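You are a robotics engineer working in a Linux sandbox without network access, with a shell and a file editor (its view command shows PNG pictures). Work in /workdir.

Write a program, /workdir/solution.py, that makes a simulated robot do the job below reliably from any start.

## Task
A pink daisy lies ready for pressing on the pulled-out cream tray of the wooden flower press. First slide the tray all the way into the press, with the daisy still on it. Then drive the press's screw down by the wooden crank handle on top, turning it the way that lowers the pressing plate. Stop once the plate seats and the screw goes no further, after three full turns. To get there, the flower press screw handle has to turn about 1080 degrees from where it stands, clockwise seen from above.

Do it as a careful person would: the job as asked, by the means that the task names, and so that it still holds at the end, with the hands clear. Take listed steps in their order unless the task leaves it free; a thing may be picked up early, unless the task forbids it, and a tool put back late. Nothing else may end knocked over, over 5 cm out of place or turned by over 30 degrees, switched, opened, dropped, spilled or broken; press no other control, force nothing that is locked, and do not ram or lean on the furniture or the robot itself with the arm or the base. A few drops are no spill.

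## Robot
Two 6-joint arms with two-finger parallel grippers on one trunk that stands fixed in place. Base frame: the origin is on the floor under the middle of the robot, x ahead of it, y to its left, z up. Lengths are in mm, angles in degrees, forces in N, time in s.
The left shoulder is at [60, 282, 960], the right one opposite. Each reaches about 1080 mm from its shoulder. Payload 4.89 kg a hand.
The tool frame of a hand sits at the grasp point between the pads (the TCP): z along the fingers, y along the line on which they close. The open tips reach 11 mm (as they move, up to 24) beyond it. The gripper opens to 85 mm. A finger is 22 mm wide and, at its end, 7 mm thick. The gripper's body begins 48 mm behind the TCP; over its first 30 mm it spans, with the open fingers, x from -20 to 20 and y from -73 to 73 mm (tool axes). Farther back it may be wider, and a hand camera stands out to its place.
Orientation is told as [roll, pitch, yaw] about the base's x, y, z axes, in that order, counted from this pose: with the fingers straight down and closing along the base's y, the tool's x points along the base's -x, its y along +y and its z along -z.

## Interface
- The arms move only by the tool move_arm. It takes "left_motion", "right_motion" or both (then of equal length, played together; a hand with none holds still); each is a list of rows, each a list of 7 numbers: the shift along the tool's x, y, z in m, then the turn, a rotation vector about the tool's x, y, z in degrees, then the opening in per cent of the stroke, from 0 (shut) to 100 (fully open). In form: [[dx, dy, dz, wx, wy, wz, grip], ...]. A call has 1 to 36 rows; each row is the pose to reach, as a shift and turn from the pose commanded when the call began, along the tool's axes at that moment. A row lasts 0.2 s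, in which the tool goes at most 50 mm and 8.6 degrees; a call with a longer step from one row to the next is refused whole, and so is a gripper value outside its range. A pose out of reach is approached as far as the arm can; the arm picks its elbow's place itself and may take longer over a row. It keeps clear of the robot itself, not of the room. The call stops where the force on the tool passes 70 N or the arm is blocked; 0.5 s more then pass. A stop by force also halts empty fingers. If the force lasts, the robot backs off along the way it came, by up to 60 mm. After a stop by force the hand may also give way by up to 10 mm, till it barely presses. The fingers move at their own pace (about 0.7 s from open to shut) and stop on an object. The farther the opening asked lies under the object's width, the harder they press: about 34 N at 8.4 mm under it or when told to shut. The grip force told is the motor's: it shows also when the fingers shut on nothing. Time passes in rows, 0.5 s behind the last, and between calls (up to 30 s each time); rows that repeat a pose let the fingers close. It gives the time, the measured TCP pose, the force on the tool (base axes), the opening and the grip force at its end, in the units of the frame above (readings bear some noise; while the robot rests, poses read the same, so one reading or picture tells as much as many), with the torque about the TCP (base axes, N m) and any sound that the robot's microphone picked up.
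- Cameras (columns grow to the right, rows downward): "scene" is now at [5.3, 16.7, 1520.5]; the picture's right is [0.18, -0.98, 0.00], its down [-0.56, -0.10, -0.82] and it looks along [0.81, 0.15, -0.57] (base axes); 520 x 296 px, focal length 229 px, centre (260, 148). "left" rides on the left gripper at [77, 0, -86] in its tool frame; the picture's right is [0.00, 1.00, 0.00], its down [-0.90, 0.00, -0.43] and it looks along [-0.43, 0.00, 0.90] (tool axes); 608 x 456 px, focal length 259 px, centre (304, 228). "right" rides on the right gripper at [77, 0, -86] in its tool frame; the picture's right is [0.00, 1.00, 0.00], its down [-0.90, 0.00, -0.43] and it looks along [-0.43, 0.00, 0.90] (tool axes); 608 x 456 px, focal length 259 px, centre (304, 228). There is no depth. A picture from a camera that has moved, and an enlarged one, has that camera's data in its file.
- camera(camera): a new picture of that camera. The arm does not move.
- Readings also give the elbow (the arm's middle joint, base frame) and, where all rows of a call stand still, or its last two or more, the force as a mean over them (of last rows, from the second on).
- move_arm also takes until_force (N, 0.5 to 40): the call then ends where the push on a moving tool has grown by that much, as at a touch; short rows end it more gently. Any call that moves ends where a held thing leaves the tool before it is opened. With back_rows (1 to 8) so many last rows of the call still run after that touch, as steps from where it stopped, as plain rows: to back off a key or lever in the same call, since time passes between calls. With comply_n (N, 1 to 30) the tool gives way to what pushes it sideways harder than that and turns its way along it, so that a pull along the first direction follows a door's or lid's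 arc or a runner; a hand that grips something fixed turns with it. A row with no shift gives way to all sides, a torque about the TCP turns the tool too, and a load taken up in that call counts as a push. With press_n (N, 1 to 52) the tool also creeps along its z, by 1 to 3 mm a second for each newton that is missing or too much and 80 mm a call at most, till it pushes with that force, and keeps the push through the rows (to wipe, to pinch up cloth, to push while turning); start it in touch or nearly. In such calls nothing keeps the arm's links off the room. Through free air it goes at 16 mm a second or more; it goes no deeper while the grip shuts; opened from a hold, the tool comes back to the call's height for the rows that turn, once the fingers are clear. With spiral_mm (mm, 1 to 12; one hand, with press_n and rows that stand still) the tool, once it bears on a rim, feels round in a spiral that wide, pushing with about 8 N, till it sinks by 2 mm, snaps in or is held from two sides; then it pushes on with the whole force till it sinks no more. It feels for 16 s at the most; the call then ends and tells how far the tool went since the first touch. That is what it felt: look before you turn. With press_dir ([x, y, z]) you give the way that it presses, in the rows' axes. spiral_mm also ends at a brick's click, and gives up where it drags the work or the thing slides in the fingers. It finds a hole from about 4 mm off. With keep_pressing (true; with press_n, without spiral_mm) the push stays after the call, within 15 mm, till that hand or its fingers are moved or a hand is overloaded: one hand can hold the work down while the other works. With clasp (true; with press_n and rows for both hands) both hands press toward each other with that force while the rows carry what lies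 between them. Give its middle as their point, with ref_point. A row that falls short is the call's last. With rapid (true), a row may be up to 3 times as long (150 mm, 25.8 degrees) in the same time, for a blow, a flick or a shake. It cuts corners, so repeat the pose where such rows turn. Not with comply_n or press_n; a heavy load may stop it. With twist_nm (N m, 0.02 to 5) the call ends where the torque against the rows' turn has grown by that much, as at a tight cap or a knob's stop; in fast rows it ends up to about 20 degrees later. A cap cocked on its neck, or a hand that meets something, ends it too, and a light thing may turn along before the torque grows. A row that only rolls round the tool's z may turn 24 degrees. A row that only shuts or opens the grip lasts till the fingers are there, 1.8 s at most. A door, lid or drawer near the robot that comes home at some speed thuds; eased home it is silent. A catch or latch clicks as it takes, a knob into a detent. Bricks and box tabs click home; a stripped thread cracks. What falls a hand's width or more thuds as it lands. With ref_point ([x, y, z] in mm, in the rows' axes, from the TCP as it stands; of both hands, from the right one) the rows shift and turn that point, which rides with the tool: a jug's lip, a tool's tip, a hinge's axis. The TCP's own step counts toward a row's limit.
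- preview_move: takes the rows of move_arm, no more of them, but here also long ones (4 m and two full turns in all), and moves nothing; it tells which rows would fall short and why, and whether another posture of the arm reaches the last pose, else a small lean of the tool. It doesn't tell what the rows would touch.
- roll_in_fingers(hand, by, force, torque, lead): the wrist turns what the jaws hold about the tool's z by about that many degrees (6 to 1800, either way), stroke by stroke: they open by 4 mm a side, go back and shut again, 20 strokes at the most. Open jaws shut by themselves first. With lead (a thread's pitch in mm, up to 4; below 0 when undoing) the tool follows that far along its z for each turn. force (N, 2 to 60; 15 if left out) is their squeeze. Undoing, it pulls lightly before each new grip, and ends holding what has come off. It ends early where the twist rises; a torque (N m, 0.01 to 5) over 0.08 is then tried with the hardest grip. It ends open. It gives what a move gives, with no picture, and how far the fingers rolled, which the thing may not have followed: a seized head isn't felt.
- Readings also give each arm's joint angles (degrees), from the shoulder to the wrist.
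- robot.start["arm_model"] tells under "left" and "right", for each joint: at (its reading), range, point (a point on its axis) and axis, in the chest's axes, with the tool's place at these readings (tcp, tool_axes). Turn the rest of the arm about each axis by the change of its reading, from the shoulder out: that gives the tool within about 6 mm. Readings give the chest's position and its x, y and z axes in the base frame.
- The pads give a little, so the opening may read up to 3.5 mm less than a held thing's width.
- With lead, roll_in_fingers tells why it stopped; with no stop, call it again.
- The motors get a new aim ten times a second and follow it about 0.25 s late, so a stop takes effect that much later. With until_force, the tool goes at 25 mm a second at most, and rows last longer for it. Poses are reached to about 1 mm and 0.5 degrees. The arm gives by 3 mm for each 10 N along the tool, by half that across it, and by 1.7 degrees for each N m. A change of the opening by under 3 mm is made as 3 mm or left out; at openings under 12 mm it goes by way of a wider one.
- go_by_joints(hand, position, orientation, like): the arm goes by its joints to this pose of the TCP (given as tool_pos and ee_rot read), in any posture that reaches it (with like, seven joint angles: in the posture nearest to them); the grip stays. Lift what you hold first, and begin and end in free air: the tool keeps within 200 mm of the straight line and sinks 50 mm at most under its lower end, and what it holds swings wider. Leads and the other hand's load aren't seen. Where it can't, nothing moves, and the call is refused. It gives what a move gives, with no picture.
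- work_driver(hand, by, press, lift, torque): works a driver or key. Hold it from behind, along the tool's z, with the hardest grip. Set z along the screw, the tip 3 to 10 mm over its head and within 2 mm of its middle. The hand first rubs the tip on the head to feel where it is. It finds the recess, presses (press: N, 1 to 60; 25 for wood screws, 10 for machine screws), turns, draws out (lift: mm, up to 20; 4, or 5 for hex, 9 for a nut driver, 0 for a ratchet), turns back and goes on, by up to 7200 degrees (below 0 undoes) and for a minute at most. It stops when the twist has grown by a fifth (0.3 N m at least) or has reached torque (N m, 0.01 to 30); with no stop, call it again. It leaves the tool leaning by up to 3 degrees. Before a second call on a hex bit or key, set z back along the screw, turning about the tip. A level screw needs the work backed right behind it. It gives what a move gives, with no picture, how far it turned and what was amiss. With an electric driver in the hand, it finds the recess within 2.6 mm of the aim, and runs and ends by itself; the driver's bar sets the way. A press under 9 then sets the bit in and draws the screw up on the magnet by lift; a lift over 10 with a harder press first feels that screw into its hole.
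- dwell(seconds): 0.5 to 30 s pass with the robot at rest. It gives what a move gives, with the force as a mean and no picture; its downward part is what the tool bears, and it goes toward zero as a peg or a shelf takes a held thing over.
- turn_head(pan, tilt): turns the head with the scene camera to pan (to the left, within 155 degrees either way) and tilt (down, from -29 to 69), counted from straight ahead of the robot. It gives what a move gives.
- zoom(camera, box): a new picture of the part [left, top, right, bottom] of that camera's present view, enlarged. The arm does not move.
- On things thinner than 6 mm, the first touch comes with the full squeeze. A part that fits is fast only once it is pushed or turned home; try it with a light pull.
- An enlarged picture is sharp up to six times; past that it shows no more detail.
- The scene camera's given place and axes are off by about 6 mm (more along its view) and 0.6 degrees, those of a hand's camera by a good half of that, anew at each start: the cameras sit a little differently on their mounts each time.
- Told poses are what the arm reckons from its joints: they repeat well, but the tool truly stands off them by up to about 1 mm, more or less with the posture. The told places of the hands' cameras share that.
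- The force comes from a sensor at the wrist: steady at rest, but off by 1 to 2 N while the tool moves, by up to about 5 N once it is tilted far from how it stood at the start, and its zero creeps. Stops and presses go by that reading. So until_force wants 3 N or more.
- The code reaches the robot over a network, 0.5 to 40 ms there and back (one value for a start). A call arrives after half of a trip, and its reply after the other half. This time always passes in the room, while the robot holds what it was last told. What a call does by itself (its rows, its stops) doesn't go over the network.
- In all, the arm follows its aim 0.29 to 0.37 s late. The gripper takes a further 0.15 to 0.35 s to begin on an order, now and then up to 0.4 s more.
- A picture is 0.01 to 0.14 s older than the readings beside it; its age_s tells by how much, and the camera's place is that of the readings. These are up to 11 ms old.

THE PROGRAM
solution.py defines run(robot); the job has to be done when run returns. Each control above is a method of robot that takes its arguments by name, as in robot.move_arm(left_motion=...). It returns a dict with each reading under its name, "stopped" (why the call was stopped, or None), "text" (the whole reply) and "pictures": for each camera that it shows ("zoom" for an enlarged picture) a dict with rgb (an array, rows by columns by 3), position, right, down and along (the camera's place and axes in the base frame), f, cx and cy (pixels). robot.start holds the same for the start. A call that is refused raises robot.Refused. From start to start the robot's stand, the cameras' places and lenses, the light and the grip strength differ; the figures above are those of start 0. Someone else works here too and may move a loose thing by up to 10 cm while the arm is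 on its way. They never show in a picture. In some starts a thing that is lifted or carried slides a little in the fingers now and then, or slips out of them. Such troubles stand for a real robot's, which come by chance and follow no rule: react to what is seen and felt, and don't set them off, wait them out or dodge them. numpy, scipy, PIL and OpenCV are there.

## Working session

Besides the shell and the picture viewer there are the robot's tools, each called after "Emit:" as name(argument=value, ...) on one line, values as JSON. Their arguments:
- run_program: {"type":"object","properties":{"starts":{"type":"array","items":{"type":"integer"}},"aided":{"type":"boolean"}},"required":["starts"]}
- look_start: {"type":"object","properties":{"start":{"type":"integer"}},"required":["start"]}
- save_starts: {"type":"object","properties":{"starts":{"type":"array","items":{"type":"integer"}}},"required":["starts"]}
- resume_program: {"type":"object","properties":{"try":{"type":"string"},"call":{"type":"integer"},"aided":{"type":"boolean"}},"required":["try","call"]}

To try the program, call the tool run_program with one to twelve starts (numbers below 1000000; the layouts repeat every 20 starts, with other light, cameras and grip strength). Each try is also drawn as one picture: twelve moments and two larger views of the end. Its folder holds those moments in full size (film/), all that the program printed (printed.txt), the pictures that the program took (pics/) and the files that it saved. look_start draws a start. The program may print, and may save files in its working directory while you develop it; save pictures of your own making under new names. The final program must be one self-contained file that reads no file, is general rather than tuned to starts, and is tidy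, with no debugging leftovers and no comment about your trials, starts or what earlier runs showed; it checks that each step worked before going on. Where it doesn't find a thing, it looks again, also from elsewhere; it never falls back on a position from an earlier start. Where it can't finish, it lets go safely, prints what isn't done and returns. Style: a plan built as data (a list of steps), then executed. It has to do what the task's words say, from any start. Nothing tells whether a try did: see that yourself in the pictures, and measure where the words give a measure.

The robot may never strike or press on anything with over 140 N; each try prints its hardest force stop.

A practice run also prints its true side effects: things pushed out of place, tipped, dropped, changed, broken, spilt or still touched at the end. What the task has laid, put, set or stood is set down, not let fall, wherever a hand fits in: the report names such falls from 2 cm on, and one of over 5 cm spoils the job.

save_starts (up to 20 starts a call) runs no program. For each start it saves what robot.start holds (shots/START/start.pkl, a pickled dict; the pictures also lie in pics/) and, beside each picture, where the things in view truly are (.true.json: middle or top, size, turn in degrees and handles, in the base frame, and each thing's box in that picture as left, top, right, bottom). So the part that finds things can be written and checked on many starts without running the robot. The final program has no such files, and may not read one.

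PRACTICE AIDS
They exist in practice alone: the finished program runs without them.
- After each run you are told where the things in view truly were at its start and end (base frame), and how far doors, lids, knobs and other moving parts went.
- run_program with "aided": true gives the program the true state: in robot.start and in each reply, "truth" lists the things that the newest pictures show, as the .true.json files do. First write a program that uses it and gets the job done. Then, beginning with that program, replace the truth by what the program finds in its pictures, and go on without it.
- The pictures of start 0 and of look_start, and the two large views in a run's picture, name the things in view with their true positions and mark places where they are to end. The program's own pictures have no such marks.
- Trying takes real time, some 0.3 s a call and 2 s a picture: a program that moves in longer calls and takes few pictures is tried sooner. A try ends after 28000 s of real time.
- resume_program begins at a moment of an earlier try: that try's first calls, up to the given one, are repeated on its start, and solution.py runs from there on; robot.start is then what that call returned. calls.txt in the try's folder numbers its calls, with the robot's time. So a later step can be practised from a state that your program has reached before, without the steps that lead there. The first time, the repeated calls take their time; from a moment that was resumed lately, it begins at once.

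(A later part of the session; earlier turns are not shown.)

Emit:
run_program(starts=[2,3,4,5,6,7], aided=true)

```text
start 2: the program ran to its end; ended at 147 s after 54 calls; force stops 0; side effects: none; picture: runs/007_start2/film.png
truly, at the start (base frame, mm): flower press blotter tray middle [644.0, 20.0, 929.0], slid to 130.0 (shut 0.0, open 130.0); flower press screw handle middle [751.0, 20.0, 1102.0], turned to 0.0 degrees (shut 0.0, open 1080.0)
truly, at the end (base frame, mm): flower press blotter tray middle [774.0, 20.0, 929.0], slid to -0.0 (shut 0.0, open 130.0); flower press screw handle middle [751.0, 19.0, 1102.0], turned to 1079.3 degrees (shut 0.0, open 1080.0); dehydrator heat dial middle [681.0, -415.0, 1178.0], turned to 0.0 degrees (shut 0.0, open 120.0)
truly, parts that move: flower press blotter tray slides from 0 (shut) to 130 (open) mm: 130 at the start, -0 to 130 on the way, -0 at the end; flower press screw handle turns from 0 (shut) to 1080 (open) degrees: 0 at the start, 0 to 1079.3 on the way, 1079.3 at the end; dehydrator heat dial turns from 0 (shut) to 120 (open) degrees: 0 at the start, 0 to 0 on the way, 0 at the end; flower press platen slides from 0 (shut) to 24 (open) mm: 0 at the start, 0 to 23.5 on the way, 23.5 at the end; glue gun power switch turns from -22 (shut) to 22 (open) degrees: -22 at the start, -22 to -22 on the way, -22 at the end; glue gun trigger slides from 0 (shut) to 12 (open) mm: -0 at the start, -0 to -0 on the way, -0 at the end; findings chest wood tags drawer slides from 0 (shut) to 90 (open) mm: 0 at the start, 0 to 0 on the way, 0 at the end; findings chest glass drops drawer slides from 0 (shut) to 90 (open) mm: 0 at the start, 0 to 0 on the way, 0 at the end
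side [794.0, 20.0, 900.0, -0.0, 130.0, 0.0, 0.0] [664.0, 20.0, 934.0]
top [794.0, 20.0, 900.0, -0.0, 130.0, 0.0, 0.0] [664.0, 20.0, 934.0]
low [794.0, 20.0, 900.0, -0.0, 130.0, 0.0, 0.0] [664.0, 20.0, 934.0]
under [794.0, 20.0, 900.0, -0.0, 0.0, 0.0, 0.0] [795.0, 20.0, 934.0]
above [794.0, 20.0, 900.0, -0.0, 0.0, 0.0, 0.0] [795.0, 20.0, 934.0]
tilt 25.0
hover [794.0, 20.0, 900.0, -0.0, 0.0, 0.0, 0.0] [795.0, 20.0, 934.0]
held [794.0, 20.0, 900.0, -0.0, 0.0, 0.0, 0.0] [795.0, 20.0, 934.0]
False 118.60288486702558
stroke [794.0, 20.0, 900.0, -0.0, 0.0, 2.4, 111.6] [795.0, 20.0, 934.0]
False 298.5489009687137
stroke [794.0, 20.0, 900.0, -0.0, 0.0, 6.3, 290.4] [795.0, 20.0, 934.0]
False 478.4570165954375
False 658.2877132487008
False 838.2234857123622
False 1018.5723590069229
stroke [794.0, 20.0, 900.0, -0.0, 0.0, 22.0, 1010.8] [795.0, 20.0, 934.0]
False 1059.7563118545859
stroke [794.0, 20.0, 900.0, -0.0, 0.0, 22.9, 1053.3] [795.0, 20.0, 934.0]
1085.805124943347
end [794.0, 20.0, 900.0, -0.0, -0.0, 23.5, 1079.3] [795.0, 20.0, 934.0]

start 3: the program ran to its end; ended at 145 s after 54 calls; force stops 0; side effects: none; picture: runs/007_start3/film.png
truly, at the start (base frame, mm): flower press blotter tray middle [594.0, 20.0, 929.0], slid to 130.0 (shut 0.0, open 130.0); flower press screw handle middle [701.0, 20.0, 1102.0], turned to 0.0 degrees (shut 0.0, open 1080.0); dehydrator heat dial middle [631.0, -415.0, 1178.0], turned to 0.0 degrees (shut 0.0, open 120.0); orange slice middle [579.0, -185.0, 907.0], turned 180.0 degrees; white daisy middle [579.0, -275.0, 906.0], turned -164.0 degrees; orange slice middle [642.0, -185.0, 907.0], turned 180.0 degrees; pink daisy middle [614.0, 20.0, 934.0], turned 180.0 degrees; white dish middle [674.0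, -230.0, 906.0], turned -90.0 degrees; orange slice middle [705.0, -185.0, 907.0], turned 180.0 degrees
truly, at the end (base frame, mm): flower press blotter tray middle [724.0, 20.0, 929.0], slid to -0.0 (shut 0.0, open 130.0); flower press screw handle middle [701.0, 19.0, 1102.0], turned to 1078.5 degrees (shut 0.0, open 1080.0); dehydrator heat dial middle [631.0, -415.0, 1178.0], turned to 0.0 degrees (shut 0.0, open 120.0)
truly, parts that move: flower press blotter tray slides from 0 (shut) to 130 (open) mm: 130 at the start, -0 to 130 on the way, -0 at the end; flower press screw handle turns from 0 (shut) to 1080 (open) degrees: 0 at the start, 0 to 1078.5 on the way, 1078.5 at the end; dehydrator heat dial turns from 0 (shut) to 120 (open) degrees: 0 at the start, 0 to 0 on the way, 0 at the end; flower press platen slides from 0 (shut) to 24 (open) mm: 0 at the start, 0 to 23.5 on the way, 23.5 at the end; glue gun power switch turns from -22 (shut) to 22 (open) degrees: -22 at the start, -22 to -22 on the way, -22 at the end; glue gun trigger slides from 0 (shut) to 12 (open) mm: -0 at the start, -0 to -0 on the way, -0 at the end; findings chest wood tags drawer slides from 0 (shut) to 90 (open) mm: 0 at the start, 0 to 0 on the way, 0 at the end; findings chest glass drops drawer slides from 0 (shut) to 90 (open) mm: 0 at the start, 0 to 0 on the way, 0 at the end
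side [744.0, 20.0, 900.0, -0.0, 130.0, 0.0, 0.0] [614.0, 20.0, 934.0]
top [744.0, 20.0, 900.0, -0.0, 130.0, 0.0, 0.0] [614.0, 20.0, 934.0]
low [744.0, 20.0, 900.0, -0.0, 130.0, 0.0, 0.0] [614.0, 20.0, 934.0]
under [744.0, 20.0, 900.0, -0.0, -0.0, 0.0, 0.0] [745.0, 20.0, 934.0]
above [744.0, 20.0, 900.0, -0.0, -0.0, 0.0, 0.0] [745.0, 20.0, 934.0]
tilt 25.0
hover [744.0, 20.0, 900.0, -0.0, -0.0, 0.0, 0.0] [745.0, 20.0, 934.0]
held [744.0, 20.0, 900.0, -0.0, -0.0, 0.0, 0.0] [745.0, 20.0, 934.0]
False 119.9563905968744
stroke [744.0, 20.0, 900.0, -0.0, 0.0, 2.5, 113.1] [745.0, 20.0, 934.0]
False 299.6498635075756
stroke [744.0, 20.0, 900.0, -0.0, 0.0, 6.4, 292.4] [745.0, 20.0, 934.0]
False 480.1037228232909
False 660.3048346971605
False 840.1253415576714
False 1019.3629946495744
stroke [744.0, 20.0, 900.0, -0.0, 0.0, 22.0, 1012.1] [745.0, 20.0, 934.0]
False 1060.06646443575
stroke [744.0, 20.0, 900.0, -0.0, 0.0, 22.9, 1054.0] [745.0, 20.0, 934.0]
1084.612192431494
end [744.0, 20.0, 900.0, -0.0, -0.0, 23.5, 1078.5] [745.0, 20.0, 934.0]

start 4: the program ran to its end; ended at 143 s after 54 calls; force stops 0; side effects: none; picture: runs/007_start4/film.png
truly, at the start (base frame, mm): flower press blotter tray middle [544.0, 20.0, 929.0], slid to 130.0 (shut 0.0, open 130.0); flower press screw handle middle [651.0, 20.0, 1102.0], turned to 0.0 degrees (shut 0.0, open 1080.0); pink daisy middle [564.0, 20.0, 934.0], turned 180.0 degrees; glue gun trigger middle [564.0, 301.0, 919.0], slid to -0.0 (shut 0.0, open 12.0); glue gun power switch middle [604.0, 330.0, 946.0], turned to -22.0 degrees (shut -22.0, open 22.0); glue gun middle [553.0, 311.0, 919.0], turned -90.0 degrees; silicone mat middle [584.0, 300.0, 901.0], turned -90.0 degrees; dehydrator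 heat dial middle [581.0, -415.0, 1178.0], turned to 0.0 degrees (shut 0.0, open 120.0); flower press platen middle [694.0, 20.0, 967.0], slid to 0.0 (shut 0.0, open 24.0); flower press middle [694.0, 20.0, 977.0], turned -90.0 degrees; orange slice middle [529.0, -185.0, 907.0], turned 180.0 degrees; wax melter lever middle [640.0, 548.0, 1105.0], turned to -0.0 degrees (shut 0.0, open 35.0); orange slice middle [592.0, -185.0, 907.0], turned 180.0 degrees
truly, at the end (base frame, mm): flower press blotter tray middle [674.0, 20.0, 929.0], slid to -0.0 (shut 0.0, open 130.0); flower press screw handle middle [651.0, 19.0, 1102.0], turned to 1078.8 degrees (shut 0.0, open 1080.0); dehydrator heat dial middle [581.0, -415.0, 1178.0], turned to 0.0 degrees (shut 0.0, open 120.0); dehydrator power switch middle [583.0, -625.0, 1176.0], turned to -22.0 degrees (shut -22.0, open 22.0); wax melter lever middle [640.0, 548.0, 1105.0], turned to -0.0 degrees (shut 0.0, open 35.0); dehydrator door middle [584.0, -523.0, 1024.0], turned to 0.0 degrees (shut 0.0, open 105.0)
truly, parts that move: flower press blotter tray slides from 0 (shut) to 130 (open) mm: 130 at the start, -0 to 130 on the way, -0 at the end; flower press screw handle turns from 0 (shut) to 1080 (open) degrees: 0 at the start, 0 to 1078.8 on the way, 1078.8 at the end; glue gun trigger slides from 0 (shut) to 12 (open) mm: -0 at the start, -0 to -0 on the way, -0 at the end; glue gun power switch turns from -22 (shut) to 22 (open) degrees: -22 at the start, -22 to -22 on the way, -22 at the end; dehydrator heat dial turns from 0 (shut) to 120 (open) degrees: 0 at the start, 0 to 0 on the way, 0 at the end; flower press platen slides from 0 (shut) to 24 (open) mm: 0 at the start, 0 to 23.5 on the way, 23.5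 at the end; wax melter lever turns from 0 (shut) to 35 (open) degrees: -0 at the start, -0 to -0 on the way, -0 at the end; dehydrator door turns from 0 (shut) to 105 (open) degrees: 0 at the start, 0 to 0 on the way, 0 at the end
side [694.0, 20.0, 900.0, -0.0, 130.0, 0.0, 0.0] [564.0, 20.0, 934.0]
top [694.0, 20.0, 900.0, -0.0, 130.0, 0.0, 0.0] [564.0, 20.0, 934.0]
low [694.0, 20.0, 900.0, -0.0, 130.0, 0.0, 0.0] [564.0, 20.0, 934.0]
under [694.0, 20.0, 900.0, -0.0, 0.0, 0.0, 0.0] [694.0, 20.0, 934.0]
above [694.0, 20.0, 900.0, -0.0, 0.0, 0.0, 0.0] [694.0, 20.0, 934.0]
tilt 25.0
hover [694.0, 20.0, 900.0, -0.0, 0.0, 0.0, 0.0] [694.0, 20.0, 934.0]
held [694.0, 20.0, 900.0, -0.0, 0.0, 0.0, 0.0] [694.0, 20.0, 934.0]
False 122.04591788792374
stroke [694.0, 20.0, 900.0, -0.0, 0.0, 2.5, 114.3] [694.0, 20.0, 934.0]
False 302.4418173744204
stroke [694.0, 20.0, 900.0, -0.0, 0.0, 6.4, 294.9] [694.0, 20.0, 934.0]
False 482.4199765649171
False 662.4711922908485
False 841.8527576247305
False 1022.6031424198115
stroke [694.0, 20.0, 900.0, -0.0, 0.0, 22.1, 1015.3] [694.0, 20.0, 934.0]
False 1060.0822902589612
stroke [694.0, 20.0, 900.0, -0.0, 0.0, 22.9, 1054.0] [694.0, 20.0, 934.0]
1085.246171018455
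end [694.0, 20.0, 900.0, -0.0, -0.0, 23.5, 1078.8] [694.0, 20.0, 934.0]

start 5: the program ran to its end; ended at 144 s after 54 calls; force stops 0; side effects: none; picture: runs/007_start5/film.png
truly, at the start (base frame, mm): flower press blotter tray middle [594.0, 70.0, 929.0], slid to 130.0 (shut 0.0, open 130.0); flower press screw handle middle [701.0, 70.0, 1102.0], turned to 0.0 degrees (shut 0.0, open 1080.0); dehydrator heat dial middle [631.0, -365.0, 1178.0], turned to 0.0 degrees (shut 0.0, open 120.0); orange slice middle [579.0, -135.0, 907.0], turned 180.0 degrees; white daisy middle [579.0, -225.0, 906.0], turned -164.0 degrees; pink daisy middle [614.0, 70.0, 934.0], turned 180.0 degrees
truly, at the end (base frame, mm): flower press blotter tray middle [724.0, 70.0, 929.0], slid to -0.0 (shut 0.0, open 130.0); flower press screw handle middle [701.0, 69.0, 1102.0], turned to 1079.0 degrees (shut 0.0, open 1080.0); dehydrator heat dial middle [631.0, -365.0, 1178.0], turned to 0.0 degrees (shut 0.0, open 120.0); dehydrator power switch middle [633.0, -575.0, 1176.0], turned to -22.0 degrees (shut -22.0, open 22.0); dehydrator door middle [634.0, -473.0, 1024.0], turned to 0.0 degrees (shut 0.0, open 105.0)
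truly, parts that move: flower press blotter tray slides from 0 (shut) to 130 (open) mm: 130 at the start, -0 to 130 on the way, -0 at the end; flower press screw handle turns from 0 (shut) to 1080 (open) degrees: 0 at the start, 0 to 1079 on the way, 1079 at the end; dehydrator heat dial turns from 0 (shut) to 120 (open) degrees: 0 at the start, 0 to 0 on the way, 0 at the end; dehydrator power switch turns from -22 (shut) to 22 (open) degrees: -22 at the start, -22 to -22 on the way, -22 at the end; dehydrator door turns from 0 (shut) to 105 (open) degrees: 0 at the start, 0 to 0 on the way, 0 at the end; flower press platen slides from 0 (shut) to 24 (open) mm: 0 at the start, 0 to 23.5 on the way, 23.5 at the end; glue gun power switch turns from -22 (shut) to 22 (open) degrees: -22 at the start, -22 to -22 on the way, -22 at the end; glue gun trigger slides from 0 (shut) to 12 (open) mm: -0 at the start, -0 to -0 on the way, -0 at the end
side [744.0, 70.0, 900.0, -0.0, 130.0, 0.0, 0.0] [614.0, 70.0, 934.0]
top [744.0, 70.0, 900.0, -0.0, 130.0, 0.0, 0.0] [614.0, 70.0, 934.0]
low [744.0, 70.0, 900.0, -0.0, 130.0, 0.0, 0.0] [614.0, 70.0, 934.0]
under [744.0, 70.0, 900.0, -0.0, 0.0, 0.0, 0.0] [745.0, 70.0, 934.0]
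above [744.0, 70.0, 900.0, -0.0, 0.0, 0.0, 0.0] [745.0, 70.0, 934.0]
tilt 25.0
hover [744.0, 70.0, 900.0, -0.0, 0.0, 0.0, 0.0] [745.0, 70.0, 934.0]
held [744.0, 70.0, 900.0, -0.0, 0.0, 0.0, 0.0] [745.0, 70.0, 934.0]
False 116.56505117707798
stroke [744.0, 70.0, 900.0, -0.0, 0.0, 2.4, 108.9] [745.0, 70.0, 934.0]
False 296.4801056803639
stroke [744.0, 70.0, 900.0, -0.0, 0.0, 6.3, 289.2] [745.0, 70.0, 934.0]
False 477.45756901580603
False 657.7674846814608
False 836.5221971988963
False 1016.7756964762334
stroke [744.0, 70.0, 900.0, -0.0, 0.0, 22.0, 1009.6] [745.0, 70.0, 934.0]
False 1059.4216128905318
stroke [744.0, 70.0, 900.0, -0.0, 0.0, 22.9, 1053.1] [745.0, 70.0, 934.0]
1085.2206512306238
end [744.0, 70.0, 900.0, -0.0, -0.0, 23.5, 1079.0] [745.0, 70.0, 934.0]

start 6: the program ran to its end; ended at 141 s after 54 calls; force stops 0; side effects: none; picture: runs/007_start6/film.png
truly, at the start (base frame, mm): flower press blotter tray middle [644.0, 20.0, 929.0], slid to 130.0 (shut 0.0, open 130.0); flower press screw handle middle [751.0, 20.0, 1102.0], turned to 0.0 degrees (shut 0.0, open 1080.0); dehydrator heat dial middle [681.0, -415.0, 1178.0], turned to 0.0 degrees (shut 0.0, open 120.0); orange slice middle [629.0, -185.0, 907.0], turned 180.0 degrees; pink daisy middle [664.0, 20.0, 934.0], turned 180.0 degrees; white daisy middle [629.0, -275.0, 906.0], turned -164.0 degrees; orange slice middle [692.0, -185.0, 907.0], turned 180.0 degrees; white dish middle [724.0, -230.0, 906.0], turned -90.0 degrees; orange slice middle [755.0, -185.0, 907.0], turned 180.0 degrees
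truly, at the end (base frame, mm): flower press blotter tray middle [774.0, 20.0, 929.0], slid to -0.0 (shut 0.0, open 130.0); flower press screw handle middle [751.0, 19.0, 1102.0], turned to 1078.7 degrees (shut 0.0, open 1080.0); dehydrator heat dial middle [681.0, -415.0, 1178.0], turned to 0.0 degrees (shut 0.0, open 120.0)
truly, parts that move: flower press blotter tray slides from 0 (shut) to 130 (open) mm: 130 at the start, -0 to 130 on the way, -0 at the end; flower press screw handle turns from 0 (shut) to 1080 (open) degrees: 0 at the start, 0 to 1078.7 on the way, 1078.7 at the end; dehydrator heat dial turns from 0 (shut) to 120 (open) degrees: 0 at the start, 0 to 0 on the way, 0 at the end; flower press platen slides from 0 (shut) to 24 (open) mm: 0 at the start, 0 to 23.5 on the way, 23.5 at the end; glue gun power switch turns from -22 (shut) to 22 (open) degrees: -22 at the start, -22 to -22 on the way, -22 at the end; glue gun trigger slides from 0 (shut) to 12 (open) mm: -0 at the start, -0 to -0 on the way, -0 at the end; findings chest wood tags drawer slides from 0 (shut) to 90 (open) mm: 0 at the start, 0 to 0 on the way, 0 at the end; findings chest glass drops drawer slides from 0 (shut) to 90 (open) mm: 0 at the start, 0 to 0 on the way, 0 at the end
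side [794.0, 20.0, 900.0, -0.0, 130.0, 0.0, 0.0] [664.0, 20.0, 934.0]
top [794.0, 20.0, 900.0, -0.0, 130.0, 0.0, 0.0] [664.0, 20.0, 934.0]
low [794.0, 20.0, 900.0, -0.0, 130.0, 0.0, 0.0] [664.0, 20.0, 934.0]
under [794.0, 20.0, 900.0, -0.0, 0.0, 0.0, 0.0] [795.0, 20.0, 934.0]
above [794.0, 20.0, 900.0, -0.0, 0.0, 0.0, 0.0] [795.0, 20.0, 934.0]
tilt 25.0
hover [794.0, 20.0, 900.0, -0.0, 0.0, 0.0, 0.0] [795.0, 20.0, 934.0]
held [794.0, 20.0, 900.0, -0.0, 0.0, 0.0, 0.0] [795.0, 20.0, 934.0]
False 117.93202884422374
stroke [794.0, 20.0, 900.0, -0.0, 0.0, 2.4, 111.2] [795.0, 20.0, 934.0]
False 298.2173558547293
stroke [794.0, 20.0, 900.0, -0.0, 0.0, 6.3, 291.0] [795.0, 20.0, 934.0]
False 478.5051089949377
False 658.6104596659652
False 837.9560660636844
False 1017.8169827254505
stroke [794.0, 20.0, 900.0, -0.0, 0.0, 22.0, 1010.0] [795.0, 20.0, 934.0]
False 1060.147277618304
stroke [794.0, 20.0, 900.0, -0.0, -0.0, 23.0, 1055.1] [795.0, 20.0, 934.0]
1083.961793700895
end [794.0, 20.0, 900.0, -0.0, -0.0, 23.5, 1078.7] [795.0, 20.0, 934.0]

start 7: the program ran to its end; ended at 145 s after 54 calls; force stops 0; side effects: none; picture: runs/007_start7/film.png
truly, at the start (base frame, mm): flower press blotter tray middle [594.0, 20.0, 929.0], slid to 130.0 (shut 0.0, open 130.0); flower press screw handle middle [701.0, 20.0, 1102.0], turned to 0.0 degrees (shut 0.0, open 1080.0); dehydrator heat dial middle [631.0, -415.0, 1178.0], turned to 0.0 degrees (shut 0.0, open 120.0); white daisy middle [579.0, -275.0, 906.0], turned -164.0 degrees; orange slice middle [579.0, -185.0, 907.0], turned 180.0 degrees; orange slice middle [642.0, -185.0, 907.0], turned 180.0 degrees; dehydrator door middle [634.0, -523.0, 1024.0], turned to 0.0 degrees (shut 0.0, open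 105.0); white dish middle [674.0, -230.0, 906.0], turned -90.0 degrees; pink daisy middle [614.0, 20.0, 934.0], turned 180.0 degrees; glue gun trigger middle [614.0, 301.0, 919.0], slid to -0.0 (shut 0.0, open 12.0); white daisy middle [705.0, -275.0, 906.0], turned 98.0 degrees; orange slice middle [705.0, -185.0, 907.0], turned 180.0 degrees; glue gun middle [603.0, 311.0, 919.0], turned -90.0 degrees; silicone mat middle [634.0, 300.0, 901.0], turned -90.0 degrees; dehydrator top tray middle [778.0, -510.0, 1083.0], slid to 0.0 (shut 0.0, open 170.0); dehydrator middle [784.0, -510.0, 1060.0], turned -90.0 degrees
truly, at the end (base frame, mm): flower press blotter tray middle [724.0, 20.0, 929.0], slid to -0.0 (shut 0.0, open 130.0); flower press screw handle middle [701.0, 19.0, 1102.0], turned to 1079.4 degrees (shut 0.0, open 1080.0); dehydrator heat dial middle [631.0, -415.0, 1178.0], turned to 0.0 degrees (shut 0.0, open 120.0); dehydrator power switch middle [633.0, -625.0, 1176.0], turned to -22.0 degrees (shut -22.0, open 22.0)
truly, parts that move: flower press blotter tray slides from 0 (shut) to 130 (open) mm: 130 at the start, -0 to 130 on the way, -0 at the end; flower press screw handle turns from 0 (shut) to 1080 (open) degrees: 0 at the start, 0 to 1079.4 on the way, 1079.4 at the end; dehydrator heat dial turns from 0 (shut) to 120 (open) degrees: 0 at the start, 0 to 0 on the way, 0 at the end; dehydrator door turns from 0 (shut) to 105 (open) degrees: 0 at the start, 0 to 0 on the way, 0 at the end; glue gun trigger slides from 0 (shut) to 12 (open) mm: -0 at the start, -0 to -0 on the way, -0 at the end; dehydrator top tray slides from 0 (shut) to 170 (open) mm: 0 at the start, 0 to 0 on the way, 0 at the end; dehydrator middle tray slides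 from 0 (shut) to 170 (open) mm: 0 at the start, 0 to 0 on the way, 0 at the end; flower press platen slides from 0 (shut) to 24 (open) mm: 0 at the start, 0 to 23.5 on the way, 23.5 at the end
side [744.0, 20.0, 900.0, -0.0, 130.0, 0.0, 0.0] [614.0, 20.0, 934.0]
top [744.0, 20.0, 900.0, -0.0, 130.0, 0.0, 0.0] [614.0, 20.0, 934.0]
low [744.0, 20.0, 900.0, -0.0, 130.0, 0.0, 0.0] [614.0, 20.0, 934.0]
under [744.0, 20.0, 900.0, -0.0, 0.0, 0.0, 0.0] [745.0, 20.0, 934.0]
above [744.0, 20.0, 900.0, -0.0, 0.0, 0.0, 0.0] [745.0, 20.0, 934.0]
tilt 25.0
hover [744.0, 20.0, 900.0, -0.0, 0.0, 0.0, 0.0] [745.0, 20.0, 934.0]
held [744.0, 20.0, 900.0, -0.0, 0.0, 0.0, 0.0] [745.0, 20.0, 934.0]
False 119.57783868126134
stroke [744.0, 20.0, 900.0, -0.0, 0.0, 2.4, 111.4] [745.0, 20.0, 934.0]
False 300.3876908296084
stroke [744.0, 20.0, 900.0, -0.0, 0.0, 6.4, 293.1] [745.0, 20.0, 934.0]
False 479.91136918726374
False 659.6740437733653
False 840.4803296549428
False 1019.5665755047771
stroke [744.0, 20.0, 900.0, -0.0, 0.0, 22.0, 1012.5] [745.0, 20.0, 934.0]
False 1059.9523530610013
stroke [744.0, 20.0, 900.0, -0.0, 0.0, 22.9, 1053.3] [745.0, 20.0, 934.0]
1086.3927663131997
end [744.0, 20.0, 900.0, -0.0, -0.0, 23.5, 1079.4] [745.0, 20.0, 934.0]
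```

```bash
cd /workdir; ls runs/007_start2; cat runs/007_start2/printed.txt
```

```text
calls.txt
data.pkl
film
film.png
pics
printed.txt
solution.py
side [794.0, 20.0, 900.0, -0.0, 130.0, 0.0, 0.0] [664.0, 20.0, 934.0]
top [794.0, 20.0, 900.0, -0.0, 130.0, 0.0, 0.0] [664.0, 20.0, 934.0]
low [794.0, 20.0, 900.0, -0.0, 130.0, 0.0, 0.0] [664.0, 20.0, 934.0]
under [794.0, 20.0, 900.0, -0.0, 0.0, 0.0, 0.0] [795.0, 20.0, 934.0]
above [794.0, 20.0, 900.0, -0.0, 0.0, 0.0, 0.0] [795.0, 20.0, 934.0]
tilt 25.0
hover [794.0, 20.0, 900.0, -0.0, 0.0, 0.0, 0.0] [795.0, 20.0, 934.0]
held [794.0, 20.0, 900.0, -0.0, 0.0, 0.0, 0.0] [795.0, 20.0, 934.0]
False 118.60288486702558
stroke [794.0, 20.0, 900.0, -0.0, 0.0, 2.4, 111.6] [795.0, 20.0, 934.0]
False 298.5489009687137
stroke [794.0, 20.0, 900.0, -0.0, 0.0, 6.3, 290.4] [795.0, 20.0, 934.0]
False 478.4570165954375
False 658.2877132487008
False 838.2234857123622
False 1018.5723590069229
stroke [794.0, 20.0, 900.0, -0.0, 0.0, 22.0, 1010.8] [795.0, 20.0, 934.0]
False 1059.7563118545859
stroke [794.0, 20.0, 900.0, -0.0, 0.0, 22.9, 1053.3] [795.0, 20.0, 934.0]
1085.805124943347
end [794.0, 20.0, 900.0, -0.0, -0.0, 23.5, 1079.3] [795.0, 20.0, 934.0]
```

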